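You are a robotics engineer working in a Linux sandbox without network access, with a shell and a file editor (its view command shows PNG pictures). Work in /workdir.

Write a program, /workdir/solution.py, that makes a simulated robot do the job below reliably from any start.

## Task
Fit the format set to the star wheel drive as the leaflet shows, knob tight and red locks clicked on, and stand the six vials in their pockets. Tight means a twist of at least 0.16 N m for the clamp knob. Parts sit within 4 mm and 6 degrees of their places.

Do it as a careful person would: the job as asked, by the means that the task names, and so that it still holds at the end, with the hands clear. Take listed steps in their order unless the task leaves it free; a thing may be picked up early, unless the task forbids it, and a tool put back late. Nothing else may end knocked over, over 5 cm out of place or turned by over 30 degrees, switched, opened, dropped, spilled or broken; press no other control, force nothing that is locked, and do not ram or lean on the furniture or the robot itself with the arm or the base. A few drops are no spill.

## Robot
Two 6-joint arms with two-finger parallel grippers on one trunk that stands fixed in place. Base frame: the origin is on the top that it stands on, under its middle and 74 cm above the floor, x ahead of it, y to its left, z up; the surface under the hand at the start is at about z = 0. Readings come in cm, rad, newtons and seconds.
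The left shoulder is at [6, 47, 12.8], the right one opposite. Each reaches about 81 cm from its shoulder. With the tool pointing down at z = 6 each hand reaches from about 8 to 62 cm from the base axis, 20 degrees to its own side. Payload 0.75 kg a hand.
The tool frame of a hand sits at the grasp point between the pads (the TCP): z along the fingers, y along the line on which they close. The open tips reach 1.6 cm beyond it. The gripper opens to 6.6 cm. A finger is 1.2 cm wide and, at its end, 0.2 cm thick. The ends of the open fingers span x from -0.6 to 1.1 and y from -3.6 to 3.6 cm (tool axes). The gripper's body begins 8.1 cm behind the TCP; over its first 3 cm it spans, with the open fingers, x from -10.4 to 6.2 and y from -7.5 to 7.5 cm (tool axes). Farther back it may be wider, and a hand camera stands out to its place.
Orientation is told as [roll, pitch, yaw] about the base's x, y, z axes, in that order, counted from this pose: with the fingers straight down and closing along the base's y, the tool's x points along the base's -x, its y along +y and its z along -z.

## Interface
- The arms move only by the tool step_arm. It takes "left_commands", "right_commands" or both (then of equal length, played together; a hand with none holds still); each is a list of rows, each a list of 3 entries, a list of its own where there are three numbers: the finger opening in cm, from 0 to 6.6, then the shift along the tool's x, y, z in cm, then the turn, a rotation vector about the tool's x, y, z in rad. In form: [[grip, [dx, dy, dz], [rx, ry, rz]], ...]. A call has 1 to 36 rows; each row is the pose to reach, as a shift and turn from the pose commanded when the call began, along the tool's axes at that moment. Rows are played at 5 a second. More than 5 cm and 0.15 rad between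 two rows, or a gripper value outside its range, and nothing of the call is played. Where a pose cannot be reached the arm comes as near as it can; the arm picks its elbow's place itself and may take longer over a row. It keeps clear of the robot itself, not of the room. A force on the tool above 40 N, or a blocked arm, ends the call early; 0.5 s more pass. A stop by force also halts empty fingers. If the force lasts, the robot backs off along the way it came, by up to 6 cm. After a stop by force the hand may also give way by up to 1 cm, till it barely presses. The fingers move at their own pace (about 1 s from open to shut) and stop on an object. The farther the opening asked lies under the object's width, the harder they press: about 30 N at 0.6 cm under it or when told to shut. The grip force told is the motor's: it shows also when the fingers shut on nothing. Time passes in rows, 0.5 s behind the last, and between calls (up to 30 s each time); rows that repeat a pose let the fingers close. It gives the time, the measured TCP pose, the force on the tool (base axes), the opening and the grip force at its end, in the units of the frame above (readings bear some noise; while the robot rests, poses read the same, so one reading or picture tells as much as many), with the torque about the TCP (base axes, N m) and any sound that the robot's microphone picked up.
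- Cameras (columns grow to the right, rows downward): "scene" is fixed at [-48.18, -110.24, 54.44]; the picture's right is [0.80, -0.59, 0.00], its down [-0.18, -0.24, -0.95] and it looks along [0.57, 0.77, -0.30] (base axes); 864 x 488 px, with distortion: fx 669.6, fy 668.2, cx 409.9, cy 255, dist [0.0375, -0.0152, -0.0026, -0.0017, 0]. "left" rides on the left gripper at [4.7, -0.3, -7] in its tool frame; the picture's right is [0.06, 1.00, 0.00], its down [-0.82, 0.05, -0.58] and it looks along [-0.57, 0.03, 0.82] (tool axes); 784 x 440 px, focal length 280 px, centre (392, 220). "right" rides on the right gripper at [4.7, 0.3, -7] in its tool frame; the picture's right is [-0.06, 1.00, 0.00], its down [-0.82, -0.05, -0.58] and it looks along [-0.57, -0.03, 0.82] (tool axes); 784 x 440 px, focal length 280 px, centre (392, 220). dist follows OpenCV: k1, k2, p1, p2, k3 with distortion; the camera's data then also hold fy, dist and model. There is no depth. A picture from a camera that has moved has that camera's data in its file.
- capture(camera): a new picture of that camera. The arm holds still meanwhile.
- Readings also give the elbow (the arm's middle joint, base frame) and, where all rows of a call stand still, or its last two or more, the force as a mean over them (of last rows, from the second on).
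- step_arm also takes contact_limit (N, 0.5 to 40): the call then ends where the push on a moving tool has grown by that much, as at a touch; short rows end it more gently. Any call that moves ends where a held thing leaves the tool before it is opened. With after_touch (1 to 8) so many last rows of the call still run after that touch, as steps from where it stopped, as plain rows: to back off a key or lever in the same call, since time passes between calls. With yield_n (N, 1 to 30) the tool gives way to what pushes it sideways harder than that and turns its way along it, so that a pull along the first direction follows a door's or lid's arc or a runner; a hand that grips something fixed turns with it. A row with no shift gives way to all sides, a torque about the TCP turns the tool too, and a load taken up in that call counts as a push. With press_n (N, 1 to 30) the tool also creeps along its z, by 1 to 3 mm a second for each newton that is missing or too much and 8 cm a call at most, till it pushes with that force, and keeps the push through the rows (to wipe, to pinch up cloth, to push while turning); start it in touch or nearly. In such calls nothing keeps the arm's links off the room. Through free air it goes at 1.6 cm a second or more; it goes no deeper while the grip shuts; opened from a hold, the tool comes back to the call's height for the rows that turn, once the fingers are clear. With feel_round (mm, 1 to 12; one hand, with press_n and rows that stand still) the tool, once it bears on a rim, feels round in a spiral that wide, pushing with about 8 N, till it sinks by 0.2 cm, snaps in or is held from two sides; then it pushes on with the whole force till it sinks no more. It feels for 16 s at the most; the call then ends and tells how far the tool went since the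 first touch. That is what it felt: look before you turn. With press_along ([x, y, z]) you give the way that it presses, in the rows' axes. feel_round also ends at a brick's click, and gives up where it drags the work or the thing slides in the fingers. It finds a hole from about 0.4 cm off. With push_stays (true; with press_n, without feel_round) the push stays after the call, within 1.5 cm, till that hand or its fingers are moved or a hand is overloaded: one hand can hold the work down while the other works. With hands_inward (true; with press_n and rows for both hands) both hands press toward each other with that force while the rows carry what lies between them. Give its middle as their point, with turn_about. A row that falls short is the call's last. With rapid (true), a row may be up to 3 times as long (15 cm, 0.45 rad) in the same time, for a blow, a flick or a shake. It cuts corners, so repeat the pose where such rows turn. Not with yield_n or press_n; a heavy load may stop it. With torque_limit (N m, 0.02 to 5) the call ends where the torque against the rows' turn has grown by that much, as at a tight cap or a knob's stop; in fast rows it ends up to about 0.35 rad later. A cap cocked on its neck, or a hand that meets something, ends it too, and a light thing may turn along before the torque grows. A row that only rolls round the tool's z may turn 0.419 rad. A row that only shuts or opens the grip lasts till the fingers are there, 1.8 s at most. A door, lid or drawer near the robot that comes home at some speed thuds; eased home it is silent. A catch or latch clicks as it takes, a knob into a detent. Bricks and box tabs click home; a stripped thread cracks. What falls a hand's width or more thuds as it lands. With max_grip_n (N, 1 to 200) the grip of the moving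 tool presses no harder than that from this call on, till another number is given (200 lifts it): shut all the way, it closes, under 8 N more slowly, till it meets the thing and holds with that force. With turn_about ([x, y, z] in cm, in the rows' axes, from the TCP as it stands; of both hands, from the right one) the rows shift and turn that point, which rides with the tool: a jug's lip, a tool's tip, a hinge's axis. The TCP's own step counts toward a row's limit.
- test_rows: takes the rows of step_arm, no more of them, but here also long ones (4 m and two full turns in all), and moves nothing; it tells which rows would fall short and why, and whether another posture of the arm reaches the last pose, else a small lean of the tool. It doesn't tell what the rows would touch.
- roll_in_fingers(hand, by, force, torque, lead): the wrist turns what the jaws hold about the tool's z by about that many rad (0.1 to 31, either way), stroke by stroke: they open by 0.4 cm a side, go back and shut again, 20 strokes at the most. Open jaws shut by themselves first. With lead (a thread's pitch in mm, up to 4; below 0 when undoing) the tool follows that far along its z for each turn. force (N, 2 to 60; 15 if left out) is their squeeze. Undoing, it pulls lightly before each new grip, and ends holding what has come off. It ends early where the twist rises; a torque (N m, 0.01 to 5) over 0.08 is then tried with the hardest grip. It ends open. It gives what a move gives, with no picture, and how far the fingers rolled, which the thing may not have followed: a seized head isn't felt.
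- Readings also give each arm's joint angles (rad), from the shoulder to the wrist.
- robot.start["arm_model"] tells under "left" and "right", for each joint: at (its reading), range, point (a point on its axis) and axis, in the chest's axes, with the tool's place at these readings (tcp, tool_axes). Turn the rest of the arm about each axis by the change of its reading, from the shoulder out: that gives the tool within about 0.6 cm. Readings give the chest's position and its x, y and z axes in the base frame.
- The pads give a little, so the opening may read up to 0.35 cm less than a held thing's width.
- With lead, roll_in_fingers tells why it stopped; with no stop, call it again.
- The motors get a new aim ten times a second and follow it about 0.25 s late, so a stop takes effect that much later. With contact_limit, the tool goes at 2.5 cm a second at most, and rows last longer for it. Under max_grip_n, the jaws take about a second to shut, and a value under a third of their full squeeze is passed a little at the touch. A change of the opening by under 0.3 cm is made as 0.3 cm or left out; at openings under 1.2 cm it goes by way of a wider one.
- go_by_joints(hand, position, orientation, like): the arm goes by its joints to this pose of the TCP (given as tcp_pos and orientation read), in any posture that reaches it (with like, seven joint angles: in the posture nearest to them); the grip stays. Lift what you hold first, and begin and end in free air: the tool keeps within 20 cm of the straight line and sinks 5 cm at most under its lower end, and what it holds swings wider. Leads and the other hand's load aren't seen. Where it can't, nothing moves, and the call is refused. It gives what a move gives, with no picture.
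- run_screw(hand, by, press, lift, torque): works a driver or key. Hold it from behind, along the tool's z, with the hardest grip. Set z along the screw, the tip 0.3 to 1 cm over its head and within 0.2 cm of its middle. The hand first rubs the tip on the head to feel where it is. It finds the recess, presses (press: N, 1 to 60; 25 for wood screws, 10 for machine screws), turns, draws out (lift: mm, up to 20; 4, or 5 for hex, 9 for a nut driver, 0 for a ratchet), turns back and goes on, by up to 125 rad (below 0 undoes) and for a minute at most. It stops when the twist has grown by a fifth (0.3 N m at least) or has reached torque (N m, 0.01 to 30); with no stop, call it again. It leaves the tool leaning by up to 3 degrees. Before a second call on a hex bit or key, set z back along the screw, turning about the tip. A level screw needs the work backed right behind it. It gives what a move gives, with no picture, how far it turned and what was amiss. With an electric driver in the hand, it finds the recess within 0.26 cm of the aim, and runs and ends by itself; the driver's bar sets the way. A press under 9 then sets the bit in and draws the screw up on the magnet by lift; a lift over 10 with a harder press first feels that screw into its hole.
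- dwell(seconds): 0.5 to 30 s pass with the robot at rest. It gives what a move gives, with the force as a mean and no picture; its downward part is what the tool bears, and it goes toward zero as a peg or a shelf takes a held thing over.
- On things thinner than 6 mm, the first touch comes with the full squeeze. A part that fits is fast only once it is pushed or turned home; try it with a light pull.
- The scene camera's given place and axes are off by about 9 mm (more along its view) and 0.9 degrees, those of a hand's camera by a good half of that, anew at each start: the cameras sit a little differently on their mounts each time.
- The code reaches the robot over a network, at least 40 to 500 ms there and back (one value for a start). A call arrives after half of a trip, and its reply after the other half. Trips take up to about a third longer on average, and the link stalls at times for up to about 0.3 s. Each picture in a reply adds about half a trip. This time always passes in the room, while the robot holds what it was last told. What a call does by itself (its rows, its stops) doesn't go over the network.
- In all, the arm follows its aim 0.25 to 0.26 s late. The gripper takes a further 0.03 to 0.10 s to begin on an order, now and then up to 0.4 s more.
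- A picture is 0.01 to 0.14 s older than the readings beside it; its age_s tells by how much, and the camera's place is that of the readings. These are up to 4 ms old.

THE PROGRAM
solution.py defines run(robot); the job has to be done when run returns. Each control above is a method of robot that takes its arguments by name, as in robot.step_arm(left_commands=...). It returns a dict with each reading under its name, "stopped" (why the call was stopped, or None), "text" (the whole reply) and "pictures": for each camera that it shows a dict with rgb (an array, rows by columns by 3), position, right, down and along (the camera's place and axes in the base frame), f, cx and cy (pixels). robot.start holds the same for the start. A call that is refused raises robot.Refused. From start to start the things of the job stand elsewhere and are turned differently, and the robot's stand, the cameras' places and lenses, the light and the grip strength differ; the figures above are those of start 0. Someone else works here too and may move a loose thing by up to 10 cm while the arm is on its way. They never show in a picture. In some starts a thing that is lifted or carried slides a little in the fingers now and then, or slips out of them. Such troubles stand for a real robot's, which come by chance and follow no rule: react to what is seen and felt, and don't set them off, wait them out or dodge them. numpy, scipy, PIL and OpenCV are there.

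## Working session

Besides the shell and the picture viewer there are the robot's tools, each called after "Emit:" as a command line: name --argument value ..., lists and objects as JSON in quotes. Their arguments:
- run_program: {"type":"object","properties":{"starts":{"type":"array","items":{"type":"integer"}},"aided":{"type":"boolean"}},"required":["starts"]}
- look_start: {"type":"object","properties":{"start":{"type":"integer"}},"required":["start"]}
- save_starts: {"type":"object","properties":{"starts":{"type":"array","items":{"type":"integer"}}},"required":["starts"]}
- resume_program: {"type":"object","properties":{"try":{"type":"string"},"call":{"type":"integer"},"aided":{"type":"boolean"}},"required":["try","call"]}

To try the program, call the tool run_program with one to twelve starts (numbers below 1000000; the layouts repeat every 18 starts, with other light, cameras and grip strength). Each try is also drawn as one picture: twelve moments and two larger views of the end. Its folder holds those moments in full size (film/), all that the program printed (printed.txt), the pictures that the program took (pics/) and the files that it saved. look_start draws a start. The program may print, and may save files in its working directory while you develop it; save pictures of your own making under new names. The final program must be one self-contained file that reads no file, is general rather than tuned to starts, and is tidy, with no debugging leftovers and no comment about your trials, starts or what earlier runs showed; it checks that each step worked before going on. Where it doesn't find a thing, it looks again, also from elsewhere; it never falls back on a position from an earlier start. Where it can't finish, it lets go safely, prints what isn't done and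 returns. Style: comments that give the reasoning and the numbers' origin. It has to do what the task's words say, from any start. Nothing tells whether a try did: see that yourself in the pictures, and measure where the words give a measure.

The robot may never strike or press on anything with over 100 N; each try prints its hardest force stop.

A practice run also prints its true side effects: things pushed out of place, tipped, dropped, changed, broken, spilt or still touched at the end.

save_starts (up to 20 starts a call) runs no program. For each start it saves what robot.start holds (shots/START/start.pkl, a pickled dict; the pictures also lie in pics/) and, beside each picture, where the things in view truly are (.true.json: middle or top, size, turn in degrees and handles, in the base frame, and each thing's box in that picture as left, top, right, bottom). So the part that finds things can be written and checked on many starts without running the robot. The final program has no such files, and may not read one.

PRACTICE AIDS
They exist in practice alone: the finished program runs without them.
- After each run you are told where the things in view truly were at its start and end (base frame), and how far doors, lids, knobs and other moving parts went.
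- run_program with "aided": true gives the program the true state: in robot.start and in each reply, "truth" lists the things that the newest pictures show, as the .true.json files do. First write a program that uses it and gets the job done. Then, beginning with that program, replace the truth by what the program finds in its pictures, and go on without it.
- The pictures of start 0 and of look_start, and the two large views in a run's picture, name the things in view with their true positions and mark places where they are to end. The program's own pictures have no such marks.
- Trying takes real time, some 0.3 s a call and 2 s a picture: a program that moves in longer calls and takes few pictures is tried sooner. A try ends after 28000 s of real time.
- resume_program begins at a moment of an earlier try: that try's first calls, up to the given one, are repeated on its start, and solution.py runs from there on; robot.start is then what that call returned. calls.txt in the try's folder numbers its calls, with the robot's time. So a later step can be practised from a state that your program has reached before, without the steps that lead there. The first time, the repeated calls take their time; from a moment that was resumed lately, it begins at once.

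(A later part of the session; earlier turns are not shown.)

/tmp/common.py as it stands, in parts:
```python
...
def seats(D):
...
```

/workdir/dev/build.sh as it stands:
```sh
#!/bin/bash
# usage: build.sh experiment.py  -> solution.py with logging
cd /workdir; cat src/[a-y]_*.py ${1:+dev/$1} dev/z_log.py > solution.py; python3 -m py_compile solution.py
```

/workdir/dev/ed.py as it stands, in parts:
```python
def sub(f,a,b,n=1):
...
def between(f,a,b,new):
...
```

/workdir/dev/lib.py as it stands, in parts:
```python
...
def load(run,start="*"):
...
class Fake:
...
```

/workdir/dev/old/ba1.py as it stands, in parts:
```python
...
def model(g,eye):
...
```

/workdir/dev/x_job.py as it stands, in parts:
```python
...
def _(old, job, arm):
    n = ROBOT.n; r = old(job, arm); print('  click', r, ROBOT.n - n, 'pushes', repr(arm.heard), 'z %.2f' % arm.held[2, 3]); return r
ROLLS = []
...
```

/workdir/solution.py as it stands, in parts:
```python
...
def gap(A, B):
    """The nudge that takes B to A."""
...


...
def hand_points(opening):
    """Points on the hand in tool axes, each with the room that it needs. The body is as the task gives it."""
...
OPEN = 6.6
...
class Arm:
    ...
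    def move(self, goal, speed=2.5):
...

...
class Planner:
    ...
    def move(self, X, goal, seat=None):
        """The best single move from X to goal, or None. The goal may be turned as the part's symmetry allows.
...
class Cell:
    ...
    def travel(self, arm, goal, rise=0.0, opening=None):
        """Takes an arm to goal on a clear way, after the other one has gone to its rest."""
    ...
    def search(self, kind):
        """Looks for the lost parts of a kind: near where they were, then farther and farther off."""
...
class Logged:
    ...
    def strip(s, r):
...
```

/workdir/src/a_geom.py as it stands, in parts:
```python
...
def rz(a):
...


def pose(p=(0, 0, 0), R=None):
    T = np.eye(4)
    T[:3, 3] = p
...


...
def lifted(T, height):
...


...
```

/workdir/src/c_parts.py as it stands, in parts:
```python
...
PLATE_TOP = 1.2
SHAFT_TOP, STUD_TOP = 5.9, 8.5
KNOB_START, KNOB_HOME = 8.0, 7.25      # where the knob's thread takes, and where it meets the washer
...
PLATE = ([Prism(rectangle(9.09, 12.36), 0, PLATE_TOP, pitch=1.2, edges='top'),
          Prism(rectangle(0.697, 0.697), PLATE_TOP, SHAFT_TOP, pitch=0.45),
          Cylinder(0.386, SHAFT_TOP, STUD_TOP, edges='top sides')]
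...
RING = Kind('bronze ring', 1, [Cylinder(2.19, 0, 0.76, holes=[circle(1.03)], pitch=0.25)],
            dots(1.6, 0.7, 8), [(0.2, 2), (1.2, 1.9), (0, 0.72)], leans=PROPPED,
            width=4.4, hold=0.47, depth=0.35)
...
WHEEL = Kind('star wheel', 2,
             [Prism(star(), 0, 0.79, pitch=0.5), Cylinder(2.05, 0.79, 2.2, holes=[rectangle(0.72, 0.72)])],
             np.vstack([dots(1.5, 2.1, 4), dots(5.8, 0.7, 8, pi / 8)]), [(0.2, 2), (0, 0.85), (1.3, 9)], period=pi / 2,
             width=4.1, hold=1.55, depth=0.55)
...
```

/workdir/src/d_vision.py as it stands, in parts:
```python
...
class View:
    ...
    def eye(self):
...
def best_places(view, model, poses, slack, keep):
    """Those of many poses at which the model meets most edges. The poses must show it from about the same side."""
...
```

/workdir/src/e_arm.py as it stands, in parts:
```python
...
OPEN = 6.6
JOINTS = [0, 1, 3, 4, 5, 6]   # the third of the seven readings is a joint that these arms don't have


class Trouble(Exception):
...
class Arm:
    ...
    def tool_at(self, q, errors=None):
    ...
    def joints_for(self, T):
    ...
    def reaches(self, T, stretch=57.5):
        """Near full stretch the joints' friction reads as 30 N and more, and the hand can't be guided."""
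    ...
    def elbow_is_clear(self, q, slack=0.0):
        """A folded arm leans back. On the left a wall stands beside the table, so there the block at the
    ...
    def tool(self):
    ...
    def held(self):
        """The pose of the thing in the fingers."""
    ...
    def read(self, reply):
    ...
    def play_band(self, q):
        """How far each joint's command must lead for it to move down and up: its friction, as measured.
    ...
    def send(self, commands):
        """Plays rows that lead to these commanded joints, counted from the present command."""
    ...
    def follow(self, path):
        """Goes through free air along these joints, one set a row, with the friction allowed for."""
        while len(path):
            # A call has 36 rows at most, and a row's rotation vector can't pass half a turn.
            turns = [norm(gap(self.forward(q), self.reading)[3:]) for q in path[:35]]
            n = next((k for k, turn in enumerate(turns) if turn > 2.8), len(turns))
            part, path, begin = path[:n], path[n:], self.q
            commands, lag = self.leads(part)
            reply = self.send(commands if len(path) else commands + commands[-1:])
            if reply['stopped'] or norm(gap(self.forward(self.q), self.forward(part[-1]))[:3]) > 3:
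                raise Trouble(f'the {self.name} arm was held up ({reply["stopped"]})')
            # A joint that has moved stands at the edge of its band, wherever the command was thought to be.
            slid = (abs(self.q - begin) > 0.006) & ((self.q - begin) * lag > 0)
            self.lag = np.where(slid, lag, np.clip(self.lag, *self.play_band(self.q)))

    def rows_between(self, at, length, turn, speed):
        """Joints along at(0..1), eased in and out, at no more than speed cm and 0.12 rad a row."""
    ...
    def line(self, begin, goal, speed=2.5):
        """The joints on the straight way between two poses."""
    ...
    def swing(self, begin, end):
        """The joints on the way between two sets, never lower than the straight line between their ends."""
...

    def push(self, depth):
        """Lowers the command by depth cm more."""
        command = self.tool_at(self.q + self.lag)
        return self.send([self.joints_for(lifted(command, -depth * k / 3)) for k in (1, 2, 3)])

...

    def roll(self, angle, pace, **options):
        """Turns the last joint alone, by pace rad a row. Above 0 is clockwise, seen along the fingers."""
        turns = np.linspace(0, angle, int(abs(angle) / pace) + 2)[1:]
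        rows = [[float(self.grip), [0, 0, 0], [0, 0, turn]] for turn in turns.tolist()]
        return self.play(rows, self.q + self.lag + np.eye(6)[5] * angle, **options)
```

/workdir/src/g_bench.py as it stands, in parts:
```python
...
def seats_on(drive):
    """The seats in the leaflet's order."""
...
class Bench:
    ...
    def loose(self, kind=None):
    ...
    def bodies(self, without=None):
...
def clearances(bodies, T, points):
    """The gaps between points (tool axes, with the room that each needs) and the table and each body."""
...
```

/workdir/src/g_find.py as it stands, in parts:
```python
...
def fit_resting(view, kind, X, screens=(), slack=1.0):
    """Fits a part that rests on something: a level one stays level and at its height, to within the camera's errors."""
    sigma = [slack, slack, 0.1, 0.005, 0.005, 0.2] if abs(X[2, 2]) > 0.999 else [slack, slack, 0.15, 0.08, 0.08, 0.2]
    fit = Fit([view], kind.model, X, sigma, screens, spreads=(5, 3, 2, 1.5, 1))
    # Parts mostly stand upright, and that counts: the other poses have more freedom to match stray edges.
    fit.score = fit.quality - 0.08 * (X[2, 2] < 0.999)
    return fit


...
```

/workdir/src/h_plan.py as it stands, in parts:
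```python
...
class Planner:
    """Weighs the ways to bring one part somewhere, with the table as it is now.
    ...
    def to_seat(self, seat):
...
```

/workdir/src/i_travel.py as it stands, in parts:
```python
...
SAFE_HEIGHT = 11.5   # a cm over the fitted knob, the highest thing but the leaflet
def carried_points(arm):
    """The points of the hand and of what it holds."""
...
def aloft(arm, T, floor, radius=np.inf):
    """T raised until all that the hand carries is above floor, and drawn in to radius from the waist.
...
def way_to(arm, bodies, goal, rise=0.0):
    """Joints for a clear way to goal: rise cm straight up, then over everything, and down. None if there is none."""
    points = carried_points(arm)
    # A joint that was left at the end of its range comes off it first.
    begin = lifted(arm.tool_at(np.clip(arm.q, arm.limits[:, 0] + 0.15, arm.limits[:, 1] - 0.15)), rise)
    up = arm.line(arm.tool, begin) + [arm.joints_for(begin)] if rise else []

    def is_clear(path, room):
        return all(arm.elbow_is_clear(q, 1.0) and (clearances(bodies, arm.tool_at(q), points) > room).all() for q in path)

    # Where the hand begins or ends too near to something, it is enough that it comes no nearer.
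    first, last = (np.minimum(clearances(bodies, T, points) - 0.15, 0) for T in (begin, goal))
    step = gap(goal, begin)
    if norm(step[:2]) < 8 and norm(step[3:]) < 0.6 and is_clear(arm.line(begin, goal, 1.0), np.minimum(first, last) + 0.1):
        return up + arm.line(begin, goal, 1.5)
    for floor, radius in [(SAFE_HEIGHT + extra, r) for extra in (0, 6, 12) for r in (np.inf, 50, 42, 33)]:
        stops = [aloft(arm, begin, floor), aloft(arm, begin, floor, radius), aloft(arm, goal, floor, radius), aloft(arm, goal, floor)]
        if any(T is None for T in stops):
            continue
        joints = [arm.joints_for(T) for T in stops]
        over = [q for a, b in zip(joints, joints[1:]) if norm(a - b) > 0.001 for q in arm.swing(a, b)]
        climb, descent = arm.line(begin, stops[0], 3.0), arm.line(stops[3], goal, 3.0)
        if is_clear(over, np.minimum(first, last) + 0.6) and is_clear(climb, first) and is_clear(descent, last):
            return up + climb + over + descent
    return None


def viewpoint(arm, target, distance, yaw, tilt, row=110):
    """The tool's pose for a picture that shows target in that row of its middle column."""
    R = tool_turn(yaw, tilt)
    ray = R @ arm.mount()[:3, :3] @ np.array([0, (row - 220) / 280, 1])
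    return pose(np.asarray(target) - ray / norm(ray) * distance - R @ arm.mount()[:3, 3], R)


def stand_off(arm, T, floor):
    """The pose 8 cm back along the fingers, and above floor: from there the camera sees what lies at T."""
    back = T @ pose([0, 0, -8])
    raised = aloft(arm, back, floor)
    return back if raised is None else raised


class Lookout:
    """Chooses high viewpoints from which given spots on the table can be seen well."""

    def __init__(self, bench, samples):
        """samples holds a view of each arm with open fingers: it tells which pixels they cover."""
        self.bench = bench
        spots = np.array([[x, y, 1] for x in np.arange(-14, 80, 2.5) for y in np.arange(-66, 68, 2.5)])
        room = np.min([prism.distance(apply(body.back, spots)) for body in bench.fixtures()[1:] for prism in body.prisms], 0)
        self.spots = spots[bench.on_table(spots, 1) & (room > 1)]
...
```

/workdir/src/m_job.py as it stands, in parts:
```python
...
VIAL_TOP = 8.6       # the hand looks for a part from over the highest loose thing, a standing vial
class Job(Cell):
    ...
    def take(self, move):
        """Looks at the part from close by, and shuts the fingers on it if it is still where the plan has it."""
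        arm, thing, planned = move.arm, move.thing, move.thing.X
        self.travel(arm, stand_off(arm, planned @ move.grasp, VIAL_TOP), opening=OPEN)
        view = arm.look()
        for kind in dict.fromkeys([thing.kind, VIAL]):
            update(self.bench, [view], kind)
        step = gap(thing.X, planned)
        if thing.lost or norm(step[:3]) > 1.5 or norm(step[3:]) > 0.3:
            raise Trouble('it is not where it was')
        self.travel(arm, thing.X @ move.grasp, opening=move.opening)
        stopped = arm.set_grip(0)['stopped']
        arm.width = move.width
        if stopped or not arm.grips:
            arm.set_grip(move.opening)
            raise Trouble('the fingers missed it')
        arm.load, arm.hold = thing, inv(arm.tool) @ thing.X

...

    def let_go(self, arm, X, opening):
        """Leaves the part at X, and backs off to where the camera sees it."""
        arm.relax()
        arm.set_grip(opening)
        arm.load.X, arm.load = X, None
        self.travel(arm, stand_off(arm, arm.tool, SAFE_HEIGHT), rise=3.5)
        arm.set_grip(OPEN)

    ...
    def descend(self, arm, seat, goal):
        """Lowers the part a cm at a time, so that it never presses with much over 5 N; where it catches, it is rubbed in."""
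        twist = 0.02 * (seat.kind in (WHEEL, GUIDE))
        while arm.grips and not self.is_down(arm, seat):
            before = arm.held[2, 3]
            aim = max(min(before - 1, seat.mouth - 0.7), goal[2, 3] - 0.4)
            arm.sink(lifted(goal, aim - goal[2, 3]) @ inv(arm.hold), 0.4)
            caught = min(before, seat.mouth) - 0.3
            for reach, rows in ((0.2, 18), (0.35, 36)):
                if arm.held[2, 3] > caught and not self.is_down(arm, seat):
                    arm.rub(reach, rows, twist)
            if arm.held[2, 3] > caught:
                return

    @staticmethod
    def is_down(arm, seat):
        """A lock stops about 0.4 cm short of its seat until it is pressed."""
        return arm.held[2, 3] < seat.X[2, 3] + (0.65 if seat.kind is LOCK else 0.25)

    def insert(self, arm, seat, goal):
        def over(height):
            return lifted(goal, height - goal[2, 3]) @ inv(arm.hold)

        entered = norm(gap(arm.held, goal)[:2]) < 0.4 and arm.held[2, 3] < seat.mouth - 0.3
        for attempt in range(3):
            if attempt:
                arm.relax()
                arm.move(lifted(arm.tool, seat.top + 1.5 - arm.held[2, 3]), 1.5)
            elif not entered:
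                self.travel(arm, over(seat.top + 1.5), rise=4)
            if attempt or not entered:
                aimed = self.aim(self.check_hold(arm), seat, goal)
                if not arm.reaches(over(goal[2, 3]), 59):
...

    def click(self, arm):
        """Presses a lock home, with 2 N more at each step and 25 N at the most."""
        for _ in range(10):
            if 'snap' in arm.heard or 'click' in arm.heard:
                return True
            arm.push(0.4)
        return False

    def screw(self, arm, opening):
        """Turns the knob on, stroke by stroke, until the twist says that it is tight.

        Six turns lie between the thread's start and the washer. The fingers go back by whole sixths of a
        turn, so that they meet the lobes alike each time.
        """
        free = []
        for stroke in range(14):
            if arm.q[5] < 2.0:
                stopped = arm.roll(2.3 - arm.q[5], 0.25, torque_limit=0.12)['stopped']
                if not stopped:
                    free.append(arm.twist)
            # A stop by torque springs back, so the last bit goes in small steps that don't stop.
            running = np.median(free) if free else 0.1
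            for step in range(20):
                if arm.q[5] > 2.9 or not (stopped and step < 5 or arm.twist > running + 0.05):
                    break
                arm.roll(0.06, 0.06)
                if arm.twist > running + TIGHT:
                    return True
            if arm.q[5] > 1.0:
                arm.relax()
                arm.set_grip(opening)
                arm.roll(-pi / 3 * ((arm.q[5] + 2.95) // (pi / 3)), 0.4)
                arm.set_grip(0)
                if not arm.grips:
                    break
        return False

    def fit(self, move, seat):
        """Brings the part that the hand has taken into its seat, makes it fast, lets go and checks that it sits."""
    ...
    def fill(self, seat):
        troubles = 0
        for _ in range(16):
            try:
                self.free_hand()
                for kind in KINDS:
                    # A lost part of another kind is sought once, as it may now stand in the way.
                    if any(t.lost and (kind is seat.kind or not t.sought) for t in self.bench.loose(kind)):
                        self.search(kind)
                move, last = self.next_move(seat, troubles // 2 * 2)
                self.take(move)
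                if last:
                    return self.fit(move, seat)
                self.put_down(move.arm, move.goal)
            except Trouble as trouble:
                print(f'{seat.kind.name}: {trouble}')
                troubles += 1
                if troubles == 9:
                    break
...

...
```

```bash
cd /workdir/dev; cat ed.py; cat > e1.py <<'E'
from ed import *
sub('g_find.py',"""    # Parts mostly stand upright""","""    if kind is WHEEL:
        # The pockets look the same after an eighth of a turn, so the square hole has to tell.
        fit.X = best_places(view, kind.model[1:], [fit.X, fit.X @ pose(R=rz(pi / 4))], 1, 1)[0]
    # Parts mostly stand upright""")
sub('c_parts.py',"SHAFT_TOP, STUD_TOP = 5.9, 8.5","SHAFT_TOP, STUD_TOP = 6.3, 8.5         # the shaft's last 0.4 cm are a chamfer")
sub('c_parts.py',"PLATE_TOP, SHAFT_TOP, pitch=0.45)","PLATE_TOP, SHAFT_TOP - 0.4, pitch=0.45)")
sub('e_arm.py',"JOINTS = [0, 1, 3, 4, 5, 6]   # the third of the seven readings is a joint that these arms don't have\n",
"JOINTS = [0, 1, 3, 4, 5, 6]   # the third of the seven readings is a joint that these arms don't have\nSTIFFNESS = np.array([27, 165, 141, 6.5, 23, 6.5])     # of the joints in N m a rad, as the arm gives way to a push\n")
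between('e_arm.py',"    def push(self, depth):","    def roll(self",'''    def eased(self):
        """The commands' lead without any push."""
        return np.clip(self.lag, *self.play_band(self.q))

    def relax(self):
        """Takes the push off, so that the hand stays where it is when the fingers open."""
        return self.send([self.q + (self.lag + self.eased()) / 2, self.q + self.eased()])

    def bearing_down(self, goal, force):
        """The command that keeps the load right over goal, at its present height, and presses it down with force N.

        A command that just lies lower would also push it outward, by a third as much: the joints give way unevenly.
        """
        q = self.joints_for(lifted(goal, self.held[2, 3] - goal[2, 3]) @ inv(self.hold))
        heights = np.array([(self.tool_at(q + step) @ self.hold)[2, 3] for step in np.eye(7, 6) * 1e-3])
        levers = (heights[:6] - heights[6]) / 1e-3 / 100
        return q + self.eased() - force * levers / STIFFNESS

    def press(self, goal, force):
        command = self.bearing_down(goal, force)
        return self.send([(self.q + self.lag + command) / 2, command, command])

    def rub(self, goal, reach, rows, twist):
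        """Scans a patch reach cm to every side of goal under a push of 4 N: the waist sweeps, the wrist shakes.

        The shoulder and the elbow stick and then jump, so they are left out. The commands go 1.6 times as
        far, as the soft joints follow only in part.
        """
        k = np.arange(1, rows + 1)
        steps = np.zeros((rows, 6))
        steps[:, 0] = 1.6 * reach / norm((self.tool[:3, 3] - self.shoulder)[:2]) * sin(2 * pi * k / rows)
        steps[:, 4] = (1.6 * reach / self.hand + 0.004) * np.array([0, 1, 1, 0, -1, -1])[k % 6]
        steps[:, 5] = twist * sin(2 * pi * k / 9)
        return self.send(self.bearing_down(goal, 4) + steps)

''')
sub('e_arm.py',"np.clip(self.lag, *self.play_band(self.q)))\n\n    def rows_between","self.eased())\n\n    def rows_between")
sub('m_job.py',"arm.rub(reach, rows, twist)","arm.rub(goal, reach, rows, twist)")
sub('m_job.py',"seat.mouth - 0.7)","seat.mouth - 0.6)")
between('m_job.py',"    def click(self, arm):","    def screw(",'''    @staticmethod
    def click(arm):
        """Presses a lock home, with 2 N more at each step; it takes about 10."""
        over = arm.held
        for force in range(6, 27, 2):
            if 'snap' in arm.heard or 'click' in arm.heard:
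                return True
            arm.press(over, force)
        return False

''')
E
python3 e1.py; sed -i "s/def _(old, job, arm):\n    n = ROBOT.n; r = old(job, arm); print('  click'/X/" x_job.py; python3 - <<'E'
s=open('/workdir/dev/x_job.py').read()
s=s.replace("n = ROBOT.n; r = old(job, arm); print('  click'","n = ROBOT.n; r = old(arm); print('  click'")
open('/workdir/dev/x_job.py','w').write(s)
E
cat >> lib.py <<'E'

def restore(L,k):
    """a Job as at snapshot k"""
    job=Job(Fake(L['start'])); S=L['snap'][k]; job.calibration.place=S['place']; b=job.bench; b.board,b.leaflet=S['board'],S['leaflet']
    for t,(n,X,lost,fitted) in zip(b.things,S['things']): t.X,t.lost,t.fitted=X,lost,fitted
    job.seats=seats_on(b.drive)
    for s,(X,i) in zip(job.seats,S['seats']): s.X=X; s.thing=None if i is None else b.things[i]
    for a,(e,g,lag,grip,bi) in zip(job.arms,S['arms']): a.errors,a.grey,a.lag,a.grip,a.biases=e,g,lag,grip,list(bi)
    job.out=job.arms[S['out']=='right']; at(job,L,S['call']); return job
def at(job,L,call):
    r=next(c[2] for c in L['calls'][call-1::-1] if 'time_s' in c[2])
    for a in job.arms: a.read(r)
E
cat > t23.py <<'E'
from lib import *
L=load(17,12); job=restore(L,0); at(job,L,78); b=job.bench
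ring=b.loose(RING)[0]; m=Planner(job.arms,b,ring).to_seat(job.seats[0]); a=m.arm
goal=stand_off(a,ring.X@m.grasp,VIAL_TOP); print(goal[:3,3],goal[:3,2],a.joints_for(goal),a.reaches(goal,58.8),a.elbow_is_clear(a.joints_for(goal)))
print('now',a.tool[:3,3],a.q)
pts=carried_points(a); bodies=b.bodies()
for floor in (11.5,17.5,23.5):
    T=aloft(a,goal,floor); print(floor,None if T is None else (T[:3,3],a.joints_for(T)))
    if T is not None:
        print(' descent',[(a.elbow_is_clear(q,1),clearances(bodies,a.tool_at(q),pts).min().round(1)) for q in a.line(T,goal,3.)])
        print(' over',[(a.elbow_is_clear(q,1),clearances(bodies,a.tool_at(q),pts).min().round(1)) for q in a.swing(a.q,a.joints_for(T))])
E
python3 t23.py
```

```text
def sub(f,a,b,n=1):
    f='/workdir/src/'+f if '/' not in f else f
    s=open(f).read(); assert s.count(a)>=1,(f,a); open(f,'w').write(s.replace(a,b) if n==0 else s.replace(a,b,n))
def between(f,a,b,new):
    "replaces from the start of a up to the start of b (b=None: to the end)"
    f='/workdir/src/'+f if '/' not in f else f
    s=open(f).read(); i=s.index(a); j=len(s) if b is None else s.index(b,i+1); open(f,'w').write(s[:i]+new+s[j:])
[34.993 47.629 10.414] [ 0.076 -0.334 -0.94 ] [ 0.258 -0.134  2.205 -0.393  1.11   1.847] True True
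now [31.822 46.929 25.477] [-0.006 -0.334  1.837 -0.003  1.637  0.054]
11.5 (array([34.993, 47.629, 13.314]), array([ 0.258, -0.178,  2.145, -0.377,  1.207,  1.805]))
 descent [(np.True_, np.float64(-0.3)), (np.True_, np.float64(-0.3))]
 over [(np.True_, np.float64(3.0)), (np.True_, np.float64(3.0)), (np.True_, np.float64(3.0)), (np.True_, np.float64(3.0)), (np.True_, np.float64(2.7)), (np.True_, np.float64(2.3)), (np.True_, np.float64(2.0)), (np.True_, np.float64(1.8)), (np.True_, np.float64(1.7)), (np.True_, np.float64(1.6)), (np.True_, np.float64(1.6)), (np.True_, np.float64(1.3)), (np.True_, np.float64(0.9)), (np.True_, np.float64(0.5)), (np.True_, np.float64(0.1)), (np.True_, np.float64(-0.3))]
17.5 (array([34.993, 47.629, 19.314]), array([ 0.258, -0.236,  1.994, -0.357,  1.403,  1.728]))
 descent [(np.True_, np.float64(-0.3)), (np.True_, np.float64(-0.3)), (np.True_, np.float64(-0.3)), (np.True_, np.float64(-0.3))]
 over [(np.True_, np.float64(3.0)), (np.True_, np.float64(3.0)), (np.True_, np.float64(3.0)), (np.True_, np.float64(3.0)), (np.True_, np.float64(2.5)), (np.True_, np.float64(2.2)), (np.True_, np.float64(1.9)), (np.True_, np.float64(1.7)), (np.True_, np.float64(1.6)), (np.True_, np.float64(1.5)), (np.True_, np.float64(1.5)), (np.True_, np.float64(1.0)), (np.True_, np.float64(0.6)), (np.True_, np.float64(0.1)), (np.True_, np.float64(-0.3))]
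23.5 (array([34.993, 47.629, 25.314]), array([ 0.257, -0.253,  1.808, -0.352,  1.592,  1.658]))
 descent [(np.True_, np.float64(-0.3)), (np.True_, np.float64(-0.3)), (np.True_, np.float64(-0.3)), (np.True_, np.float64(-0.3)), (np.True_, np.float64(-0.3)), (np.True_, np.float64(-0.3))]
 over [(np.True_, np.float64(3.0)), (np.True_, np.float64(3.0)), (np.True_, np.float64(3.0)), (np.True_, np.float64(3.0)), (np.True_, np.float64(2.5)), (np.True_, np.float64(2.2)), (np.True_, np.float64(1.9)), (np.True_, np.float64(1.7)), (np.True_, np.float64(1.5)), (np.True_, np.float64(1.5)), (np.True_, np.float64(1.5)), (np.True_, np.float64(1.1)), (np.True_, np.float64(0.6)), (np.True_, np.float64(0.2)), (np.True_, np.float64(-0.3))]
```

```bash
cd /workdir/dev; cat > e1.py <<'E'
from ed import *
between('i_travel.py',"    # Where the hand begins or ends too near","def viewpoint",'''    def room_at(T, wanted):
        """Where the hand begins or ends too near to something, it is enough that it comes no nearer."""
        return np.minimum(clearances(bodies, T, points) - 0.15, wanted)

    step = gap(goal, begin)
    if (norm(step[:2]) < 8 and norm(step[3:]) < 0.6
            and is_clear(arm.line(begin, goal, 1.0), room_at(begin, room_at(goal, 0.1) + 0.15))):
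        return up + arm.line(begin, goal, 1.5)
    for floor, radius in [(SAFE_HEIGHT + extra, r) for extra in (0, 6, 12) for r in (np.inf, 50, 42, 33)]:
        stops = [aloft(arm, begin, floor), aloft(arm, begin, floor, radius), aloft(arm, goal, floor, radius), aloft(arm, goal, floor)]
        if any(T is None for T in stops):
            continue
        joints = [arm.joints_for(T) for T in stops]
        over = [q for a, b in zip(joints, joints[1:]) if norm(a - b) > 0.001 for q in arm.swing(a, b)]
        climb, descent = arm.line(begin, stops[0], 3.0), arm.line(stops[3], goal, 3.0)
        if (is_clear(over, room_at(stops[0], room_at(stops[3], 0.6)))
                and is_clear(climb, room_at(begin, 0)) and is_clear(descent, room_at(goal, 0))):
            return up + climb + over + descent
    return None


''')
sub('i_travel.py',"room_at(begin, room_at(goal, 0.1) + 0.15)","room_at(begin, room_at(goal, 0.1))")
between('i_travel.py',"def stand_off","class Lookout",'''def stand_off(arm, bodies, T, floor):
    """A pose 8 cm back along the fingers, or else straight up, and above floor: from there the camera sees what lies at T."""
    for back in (T @ pose([0, 0, -8]), lifted(T, 8)):
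        raised = aloft(arm, back, floor)
        if raised is not None and clearances(bodies, raised, hand_points(OPEN)).min() > 0:
            return raised
    return lifted(T, 5)


''')
sub('m_job.py',"stand_off(arm, planned @ move.grasp, VIAL_TOP)","stand_off(arm, self.bench.bodies(), planned @ move.grasp, VIAL_TOP)")
sub('m_job.py',"self.travel(arm, stand_off(arm, arm.tool, SAFE_HEIGHT), rise=3.5)","self.back_off(arm)",0)
sub('m_job.py',"    def let_go(self","""    def back_off(self, arm):
        self.travel(arm, stand_off(arm, self.bench.bodies(), arm.tool, SAFE_HEIGHT), rise=3.5)

    def let_go(self""")
sub('m_job.py',"if troubles == 9:","if troubles == 3:")
E
python3 e1.py; grep -n "stand_off" sim.py ../src/*.py; cat > sm.py <<'E'
"""short summary of a run: python3 sm.py RUN [start] [-v]"""
import sys,glob,re
run=int(sys.argv[1]); st=sys.argv[2] if len(sys.argv)>2 else '*'
for d in sorted(glob.glob(f'/workdir/runs/{run:03d}_start{st}')):
    print('####',d.split('/')[-1]); out=[]
    for l in open(d+'/out.txt'):
        l=l.rstrip()
        if l.startswith('=='): out.append('|'+l.split()[1][:4]+l.split()[-2])
        elif l.startswith(' take'): w=l.split(); out.append('T'+w[3][:2]+w[4 if w[4] in 'lr' else 5])
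        elif l.startswith('  descend'): out.append('d'+'R'*l.count('R'))
        elif l.startswith('  hold'):
            v=[float(x) for x in re.search(r'\[(.*?)\]',l).group(1).split()]
            if max(map(abs,v[:3]))>3.5 or max(map(abs,v[3:5]))>4: out.append('H'+l.split()[1]+str(v).replace(',',''))
        elif l.startswith('  aim'):
            v=[float(x) for x in re.search(r'\[(.*?)\]',l).group(1).split()]
            if max(map(abs,v[:2]))>1.2: out.append('A'+str(v).replace(',',''))
        elif l.startswith('  seen'):
            v=[float(x) for x in re.search(r'\[(.*?)\]',l).group(1).split()]
            if 'MISS' in l or max(map(abs,v[:3]))>3: out.append('\n'+l+'\n')
        elif l.startswith('  click'): out.append('c'+l.split()[1][0]+l.split()[2])
        elif l.startswith('  screw'): out.append('screw '+l.split()[1]+' %d strokes '%l.count('|')+' '.join(l.split()[-4:]))
        elif l.startswith('end'): out.append('\n'+re.sub(r"\(\d+, 'snap'\),? ?",'.',l)[:300])
        else: out.append('\n'+l[:200]+'\n')
    print(re.sub(r' *\n[ \n]*','\n ',' '.join(out)).strip())
E
./build.sh x_job.py; python3 -c "import ast;ast.parse(open('/workdir/solution.py').read())"
```

```text
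../src/i_travel.py:69:def stand_off(arm, bodies, T, floor):
../src/m_job.py:17:        self.travel(arm, stand_off(arm, self.bench.bodies(), planned @ move.grasp, VIAL_TOP), opening=OPEN)
../src/m_job.py:54:        self.travel(arm, stand_off(arm, self.bench.bodies(), arm.tool, SAFE_HEIGHT), rise=3.5)
```

Emit:
run_program --starts '[0,8,12,2]' --aided true

```text
start 0: the program ran to its end; ended at 1082 s after 449 calls; force stops 0; side effects: none; picture: runs/018_start0/film.png
truly, at the start (base frame, cm): bronze thrust ring middle [45.5, 37.9, 1.6], turned 157.0 degrees; thick steel washer middle [40.2, 45.6, 0.4], turned -43.0 degrees; star wheel middle [19.3, 20.4, 1.1], turned -88.0 degrees; star wheel middle [37.2, 18.5, 1.1], turned -110.0 degrees; curved guide middle [28.5, -22.4, 0.7], turned -82.0 degrees; curved guide middle [27.1, -30.7, 0.7], turned -88.0 degrees; test vial middle [38.6, -40.2, 3.9], turned -78.0 degrees; test vial middle [19.0, -44.8, 3.9], turned 137.0 degrees; test vial middle [41.7, -25.8, 3.9], turned 155.0 degrees; test vial middle [56.4, -30.0, 3.9], turned -14.0 degrees; test vial middle [19.9, -38.6, 3.9], turned -81.0 degrees; test vial middle [40.0, -53.4, 3.9], turned 11.0 degrees; clamp knob middle [20.1, 39.6, 1.6], turned 163.0 degrees; quick lock middle [11.4, -2.1, 1.1], turned 18.0 degrees; quick lock middle [10.8, -19.1, 1.1], turned -117.0 degrees; quick lock middle [13.6, 3.6, 1.1], turned 64.0 degrees
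truly, at the end (base frame, cm): thick steel washer middle [28.1, -3.9, 6.8], turned 170.0 degrees; star wheel middle [28.0, -4.0, 5.3], turned -179.0 degrees; star wheel middle [28.0, -4.0, 3.1], turned -89.0 degrees; curved guide middle [28.0, 3.7, 3.5], turned 90.0 degrees; curved guide middle [28.0, -11.5, 3.5], turned -90.0 degrees; test vial middle [32.5, 0.7, 5.1], turned -32.0 degrees; test vial middle [28.2, -10.3, 5.1], turned -2.0 degrees; test vial middle [32.6, -8.5, 5.1], turned 173.0 degrees; test vial middle [23.6, -8.4, 5.1], turned -41.0 degrees; test vial middle [27.9, 2.4, 5.1], turned -22.0 degrees; test vial middle [23.4, 0.7, 5.1], turned 150.0 degrees; clamp knob middle [28.0, -4.0, 8.9], turned -114.0 degrees; quick lock middle [33.8, -11.4, 5.3], turned 23.0 degrees; quick lock middle [22.2, 3.4, 5.3], turned -86.0 degrees; quick lock middle [33.8, 3.4, 5.3], turned 82.0 degrees; quick lock middle [22.2, -11.4, 5.3], turned -102.0 degrees
real 1178 s; cpu 222 calls 449 pics 107

start 8: the program ran to its end; ended at 1207 s after 515 calls; force stops 0; side effects: none; picture: runs/018_start8/film.png
truly, at the start (base frame, cm): bronze thrust ring middle [46.2, 40.7, 1.6], turned 145.0 degrees; thick steel washer middle [39.3, 37.4, 1.6], turned -63.0 degrees; star wheel middle [12.5, 15.1, 1.1], turned -118.0 degrees; star wheel middle [42.2, 23.5, 1.1], turned -110.0 degrees; curved guide middle [33.0, -18.7, 0.7], turned -90.0 degrees; curved guide middle [36.9, -25.9, 0.7], turned -91.0 degrees; test vial middle [29.8, -33.4, 3.9], turned -36.0 degrees; test vial middle [36.0, -38.0, 3.9], turned -85.0 degrees; test vial middle [7.9, -18.3, 3.9], turned -68.0 degrees; test vial middle [33.0, -47.1, 3.9], turned -92.0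 degrees; test vial middle [59.2, -27.6, 3.9], turned -121.0 degrees; test vial middle [44.9, -40.6, 3.9], turned -159.0 degrees; clamp knob middle [19.2, 36.5, 1.6], turned 165.0 degrees; quick lock middle [16.0, -11.5, 1.1], turned 124.0 degrees; quick lock middle [45.8, -7.6, 1.1], turned -178.0 degrees; quick lock middle [13.6, -6.2, 1.1], turned 107.0 degrees
truly, at the end (base frame, cm): thick steel washer middle [33.1, 1.0, 6.8], turned -65.0 degrees; star wheel middle [33.0, 1.0, 5.3], turned -90.0 degrees; star wheel middle [33.0, 1.0, 3.1], turned -90.0 degrees; curved guide middle [33.0, -6.5, 3.5], turned -90.0 degrees; curved guide middle [33.1, 8.6, 3.5], turned 90.0 degrees; test vial middle [28.5, 5.5, 5.1], turned 13.0 degrees; test vial middle [37.7, -3.4, 5.1], turned -24.0 degrees; test vial middle [33.0, 7.4, 5.1], turned -22.0 degrees; test vial middle [33.1, -5.3, 5.1], turned -53.0 degrees; test vial middle [28.6, -3.4, 5.1], turned -108.0 degrees; test vial middle [37.6, 5.7, 5.1], turned -163.0 degrees; clamp knob middle [33.0, 1.0, 8.9], turned -173.0 degrees; quick lock middle [27.2, -6.4, 5.3], turned 125.0 degrees; quick lock middle [38.8, 8.4, 5.3], turned -15.0 degrees; quick lock middle [27.2, 8.4, 5.3], turned 124.0 degrees; quick lock middle [38.8, -6.4, 5.3], turned 34.0 degrees
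real 1314 s; cpu 249 calls 515 pics 116

start 12: the program ran to its end; ended at 627 s after 336 calls; force stops 0; side effects: none; picture: runs/018_start12/film.png
truly, at the start (base frame, cm): bronze thrust ring middle [35.5, 44.7, 0.4], turned -103.0 degrees; thick steel washer middle [17.4, 2.7, 0.4], turned -172.0 degrees; star wheel middle [22.2, 22.6, 1.1], turned 10.0 degrees; star wheel middle [47.2, 18.5, 1.1], turned -110.0 degrees; curved guide middle [39.4, -22.3, 0.7], turned -96.0 degrees; curved guide middle [38.8, -33.8, 0.7], turned -76.0 degrees; test vial middle [52.7, -44.5, 3.9], turned -56.0 degrees; test vial middle [38.0, -43.2, 3.9], turned -137.0 degrees; test vial middle [14.4, -8.0, 3.9], turned -18.0 degrees; test vial middle [64.3, -32.6, 3.9], turned -36.0 degrees; test vial middle [20.1, -39.8, 3.9], turned -61.0 degrees; test vial middle [51.2, -14.5, 3.9], turned -142.0 degrees; clamp knob middle [30.0, 35.8, 1.8], turned -123.0 degrees; quick lock middle [26.3, 10.4, 1.1], turned -104.0 degrees; quick lock middle [22.3, -28.0, 1.1], turned -57.0 degrees; quick lock middle [23.9, -16.0, 1.1], turned 164.0 degrees
truly, at the end (base frame, cm): thick steel washer middle [17.4, 2.7, 0.4], turned -172.0 degrees; star wheel middle [38.0, -3.9, 5.3], turned 90.0 degrees; star wheel middle [38.0, -3.9, 3.1], turned -180.0 degrees; curved guide middle [39.4, -22.3, 0.7], turned -96.0 degrees; curved guide middle [38.8, -33.8, 0.7], turned -76.0 degrees; test vial middle [52.7, -44.5, 3.9], turned -56.0 degrees; test vial middle [38.0, -43.2, 3.9], turned -137.0 degrees; test vial middle [14.4, -8.0, 3.9], turned -18.0 degrees; test vial middle [64.3, -32.6, 3.9], turned -36.0 degrees; test vial middle [20.1, -39.8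, 3.9], turned -61.0 degrees; test vial middle [24.5, -0.1, 3.9], turned -94.0 degrees; clamp knob middle [30.0, 35.8, 1.8], turned -123.0 degrees; quick lock middle [26.3, 10.4, 1.1], turned -104.0 degrees; quick lock middle [22.3, -28.0, 1.1], turned -57.0 degrees; quick lock middle [23.9, -16.0, 1.1], turned 164.0 degrees; quick lock middle [55.7, -31.4, 1.1], turned 168.0 degrees
real 820 s; cpu 232 calls 336 pics 74

start 2: the program ran to its end; ended at 994 s after 466 calls; force stops 0; side effects: none; picture: runs/018_start2/film.png
truly, at the start (base frame, cm): bronze thrust ring middle [43.2, 42.1, 0.4], turned -165.0 degrees; thick steel washer middle [27.2, 38.7, 0.4], turned -161.0 degrees; star wheel middle [19.5, 14.0, 1.1], turned -90.0 degrees; star wheel middle [47.2, 18.5, 1.1], turned -110.0 degrees; curved guide middle [35.3, -22.2, 0.7], turned -99.0 degrees; curved guide middle [38.0, -30.2, 0.7], turned -90.0 degrees; test vial middle [17.7, -25.7, 3.9], turned 82.0 degrees; test vial middle [52.1, -49.2, 3.9], turned -69.0 degrees; test vial middle [53.5, -40.8, 3.9], turned -94.0 degrees; test vial middle [38.3, -44.6, 3.9], turned -137.0 degrees; test vial middle [16.0, -32.8, 3.9], turned -154.0 degrees; test vial middle [54.0, -29.5, 3.9], turned -113.0 degrees; clamp knob middle [56.9, 37.9, 1.6], turned 157.0 degrees; quick lock middle [51.6, -0.7, 1.1], turned -47.0 degrees; quick lock middle [50.0, 6.7, 1.1], turned -44.0 degrees; quick lock middle [18.4, -16.8, 1.1], turned 162.0 degrees
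truly, at the end (base frame, cm): thick steel washer middle [38.0, -4.0, 6.8], turned -114.0 degrees; star wheel middle [38.0, -4.0, 3.1], turned -88.0 degrees; star wheel middle [38.0, -4.0, 5.3], turned -88.0 degrees; curved guide middle [38.0, -11.7, 3.5], turned -90.0 degrees; curved guide middle [38.0, 3.6, 3.5], turned 90.0 degrees; test vial middle [37.9, 2.4, 5.1], turned -170.0 degrees; test vial middle [42.5, 0.7, 5.1], turned -55.0 degrees; test vial middle [42.7, -8.5, 5.1], turned -5.0 degrees; test vial middle [38.1, -10.4, 5.1], turned -86.0 degrees; test vial middle [33.3, 0.6, 5.1], turned -75.0 degrees; test vial middle [33.7, -8.6, 5.1], turned -110.0 degrees; clamp knob middle [38.0, -4.0, 8.9], turned 126.0 degrees; quick lock middle [32.2, 3.4, 5.3], turned -43.0 degrees; quick lock middle [43.8, 3.4, 5.3], turned -70.0 degrees; quick lock middle [32.2, -11.4, 5.3], turned 163.0 degrees; quick lock middle [43.8, -11.4, 5.3], turned -131.0 degrees
real 1131 s; cpu 216 calls 466 pics 111
```

```bash
cd /workdir/dev; python3 sm.py 18; grep screw ../runs/018_start{0,8,2}/out.txt | cut -c1-700; tail -30 ../runs/018_start12/out.txt | cut -c1-220
```

```text
#### 018_start0
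survey t184 cpu151 [28.0 -4.0 0.7] missing []
 |bron66 Tbrl d |star86 Tstl dR |star106 Tstl d |wash123 Twal
 [call 128 step_arm stopped: stopped in row 8 (left hand): the held thing left the tool; the commanded pose is now the measured one ]
 washer: the left arm was held up (stopped in row 8 (left hand): the held thing left the tool; the commanded pose is now the measured one)
 search washer 1 pics [('[41.9 44.0 0.5]', 'lean 0', 'was', '[40.1 44.9 0.0]')]
 Twal d |knob147 Tknl Tknr Hp50[-5.8 -1.8 -4.8 -1.7 -18.0 1.3] dRR
 [call 173 step_arm stopped: stopped in row 3 (right hand): the torque grew by the amount asked; the commanded pose is now the measured one ]
 screw True 0 strokes 0.09@0.2 0.28@0.2 0.37@0.3 ''
 seen p52 MISSING q0.86 n80 [0.2 0.1 6.5 -0.1 -0.7 48.5]
 knob: it doesn't sit as it should
 search knob 3 pics [('[28.0 -3.5 8.9]', 'lean 0', 'was', '[28.0 -4.0 7.2]')]
 Tknr d Hp57[1.2 -0.2 -5.3 0.2 -1.5 -0.5]
 [call 228 step_arm stopped: stopped in row 18 (right hand): the torque grew by the amount asked; the commanded pose is now the measured one ]
 screw True 7 strokes 0.29@1.1 0.31@1.2 0.36@1.3 '' |guid236 Tgur d |guid255 Tgur d |lock271 Tlol d cT1 |lock287 Tlor d cT1 |lock304 Tlor d cT1 |lock319 Tlor d cT1 |vial336 Tvir d |vial353 Tvir dR |vial372 Tvir d |vial390 Tvir d |vial407 Tvir d |vial425 Tvir d
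 the format set is fitted
 end t1082 cpu222 heard [....]
#### 018_start12
survey t149 cpu146 [38.0 -3.9 -0.0] missing []
 |bron64 Tvir Tbrl d |star98 Tstl dRRRRR |star126 Tstl d |wash143 Tvil Tvil Tvil Tvil Tvil Tvil Tvil Tvil Tvil Tvil Tvil Tvil Tvil Tvil Tvil Tvil
 giving up: the washer could not be fitted
 not done: washer, knob, guide, guide, lock, lock, lock, lock, vial, vial, vial, vial, vial, vial
 end t627 cpu232 heard []
#### 018_start2
survey t158 cpu145 [37.8 -4.1 0.3] missing []
 |bron63 Tlol Tlor Tbrl d |star109 Tstr d |star129 Tstl d |wash147 Twal
 washer: it is not where it was
 search washer 1 pics [('[26.8 38.6 0.4]', 'lean 0', 'was', '[26.6 38.5 -0.1]')]
 Twal d |knob166 Tknl Tknr dR
 [call 225 step_arm stopped: stopped in row 17 (right hand): the torque grew by the amount asked; the commanded pose is now the measured one ]
 screw True 7 strokes -0.27S@0.9 0.29@0.9 0.34@0.9 '' |guid232 Tgur Tgul d |guid261 Tgur Hp64[-4.3 0.2 2.5 -0.2 0.1 -4.4] d |lock278 Tlol d cT1 |lock294 Tlol d d cT0 |lock315 Tlor d d cT0 |lock337 Tlor d cT1 |vial354 Tvir d |vial373 Tvir d |vial392 Tvir d |vial410 Tvir d |vial428 Tvir dRR |vial448 Tvir d
 the format set is fitted
 end t994 cpu216 heard [....]
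#### 018_start8
survey t180 cpu146 [33.2 0.8 0.2] missing []
 |bron65 Tlor Tbrl dRR dRR dRR
 bronze ring: it doesn't go in
 Tbrl d |star155 Tstl
 star wheel: it is not where it was
 Tstl d |star176 Tstl d |wash193 Twal d d |knob217 Tknl Tknl Tknl d
 [call 286 step_arm stopped: stopped in row 16 (left hand): the torque grew by the amount asked; the commanded pose is now the measured one ]
 screw True 7 strokes -0.30S@0.9 0.28@0.9 0.33@1.0 '' |guid293 Tgur Tgul d |guid323 Tgur d |lock340 Tlol d cT1 |lock356 Tlol d cT2 |lock372 Tlor d cT2 |lock389 Tlor d cT1 |vial407 Tvir d |vial424 Tvil d |vial443 Tvir d |vial462 Tvir d |vial479 Tvir d |vial497 Tvir d
 the format set is fitted
 end t1207 cpu248 heard [....]
../runs/018_start0/out.txt:  screw True -0.27S@0.2 0.09@0.2 0.28@0.2 0.37@0.3 ''
../runs/018_start0/out.txt:  screw True 0.08@2.3 | 0.05@2.3 | 0.04@2.3 | 0.06@2.3 | 0.05@2.3 | 0.06@2.3 | 0.08@2.3 | -0.23S@1.1 0.29@1.1 0.31@1.2 0.36@1.3 ''
../runs/018_start8/out.txt:  screw True 0.05@2.3 | 0.02@2.3 | 0.04@2.3 | 0.07@2.3 | 0.05@2.3 | 0.03@2.3 | 0.06@2.3 | -0.30S@0.9 0.28@0.9 0.33@1.0 ''
../runs/018_start2/out.txt:  screw True 0.10@2.3 | 0.09@2.3 | 0.05@2.3 | 0.07@2.3 | 0.05@2.3 | 0.08@2.3 | 0.06@2.3 | -0.27S@0.9 0.29@0.9 0.34@0.9 ''
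  hold p48 q0.64 0.64 [-0.3 1.1 -0.7 0.0 -0.1 -0.1] open 2.84 z 3.19
 take c179 p49 vial l tilt 10 cost 7 at [24.5 0.0 0.0] to [24.5 0.0 0.0] seen [1.4 -0.6 -0.7 0.1 0.2 0.0] down [-0.3 -0.8 1.0] open 2.84
  hold p50 q0.62 0.62 [-0.2 -0.9 -0.6 -0.1 0.1 0.1] open 2.84 z 2.43
 take c191 p51 vial l tilt 10 cost 7 at [24.5 0.0 0.0] to [24.5 0.0 0.0] seen [-0.4 -1.4 -0.7 0.1 0.3 0.0] down [2.5 1.1 -2.4] open 2.84
  hold p52 q0.62 0.34 [-0.2 2.3 -0.6 0.1 -0.2 0.0] open 2.84 z 2.78
 take c203 p53 vial l tilt 10 cost 7 at [24.5 0.0 0.0] to [24.5 0.0 0.0] seen [0.9 -1.2 -0.5 0.1 0.2 0.0] down [-1.1 2.0 -2.2] open 2.84
  hold p54 q0.66 0.66 [0.0 -0.3 -0.3 -0.1 -0.0 0.1] open 2.84 z 2.76
 take c215 p55 vial l tilt 10 cost 7 at [24.5 0.0 0.0] to [24.5 0.0 0.0] seen [-0.2 -1.1 -0.9 0.2 0.2 0.0] down [0.9 -1.5 0.1] open 2.84
  hold p56 q0.61 0.61 [-0.1 -0.2 -0.7 -0.0 -0.1 0.1] open 2.84 z 3.04
 take c227 p57 vial l tilt 10 cost 7 at [24.5 0.0 0.0] to [24.5 0.0 0.0] seen [-0.3 -1.6 -0.4 0.1 0.1 0.0] down [-2.2 -0.2 -0.5] open 2.84
  hold p58 q0.63 0.63 [0.2 -2.3 -0.1 -0.1 0.1 -0.0] open 2.84 z 2.66
 take c239 p59 vial l tilt 10 cost 7 at [24.5 0.0 0.0] to [24.5 0.0 0.0] seen [0.6 -1.4 -0.6 0.1 0.2 0.0] down [-0.9 0.2 0.9] open 2.84
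  hold p60 q0.59 0.59 [0.3 -0.9 -0.2 -0.1 0.0 0.0] open 2.84 z 2.94
 take c251 p61 vial l tilt 10 cost 7 at [24.5 0.0 0.0] to [24.5 0.0 0.0] seen [0.6 0.3 -0.7 0.1 0.3 0.0] down [0.9 2.4 0.4] open 2.84
  hold p62 q0.62 0.62 [-0.2 1.4 -0.7 0.2 0.0 -0.0] open 2.84 z 3.07
 take c263 p63 vial l tilt 10 cost 7 at [24.5 0.0 0.0] to [24.5 0.0 0.0] seen [0.2 -2.6 -0.9 0.1 0.3 0.0] down [4.4 -1.0 -2.5] open 2.84
  hold p64 q0.58 0.36 [0.2 2.8 -1.0 0.1 -0.1 -0.2] open 2.84 z 3.11
 take c275 p65 vial l tilt 10 cost 7 at [24.5 0.0 0.0] to [24.5 0.0 0.0] seen [-0.6 -1.9 -0.9 0.2 0.2 0.0] down [1.3 -2.3 2.0] open 2.84
  hold p66 q0.60 0.60 [-0.1 -0.3 -0.9 -0.2 -0.0 0.0] open 2.84 z 3.11
 take c287 p67 vial l tilt 10 cost 7 at [24.5 0.0 0.0] to [24.5 0.0 0.0] seen [0.1 -1.2 -0.5 0.2 0.2 0.0] down [4.2 1.8 4.9] open 2.84
  hold p68 q0.37 0.31 [0.7 1.7 -0.5 1.8 0.4 -0.8] open 2.84 z 2.80
 take c299 p69 vial l tilt 10 cost 7 at [24.5 0.0 0.0] to [24.5 0.0 0.0] seen [4.1 0.3 -0.1 0.1 0.1 -0.0] down [0.7 1.5 -0.6] open 2.84
  hold p70 q0.65 0.65 [-0.1 1.1 -0.2 0.1 0.1 0.0] open 2.84 z 2.76
 take c311 p71 vial l tilt 10 cost 7 at [24.5 0.0 0.0] to [24.5 0.0 0.0] seen [0.3 -1.1 -0.7 0.1 0.3 0.0] down [-1.0 -0.8 -2.1] open 2.84
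  hold p72 q0.64 0.64 [0.3 -1.4 -0.5 -0.2 -0.0 0.1] open 2.84 z 2.96
 take c323 p73 vial l tilt 10 cost 7 at [24.5 0.0 0.0] to [24.5 0.0 0.0] seen [1.4 -1.7 -0.7 0.2 0.3 0.0] down [-0.5 -0.0 0.2] open 2.84
  hold p74 q0.63 0.63 [0.1 -0.6 -0.4 -0.2 -0.0 -0.0] open 2.84 z 2.82
giving up: the washer could not be fitted
not done: washer, knob, guide, guide, lock, lock, lock, lock, vial, vial, vial, vial, vial, vial
end t627 cpu232 heard []
```

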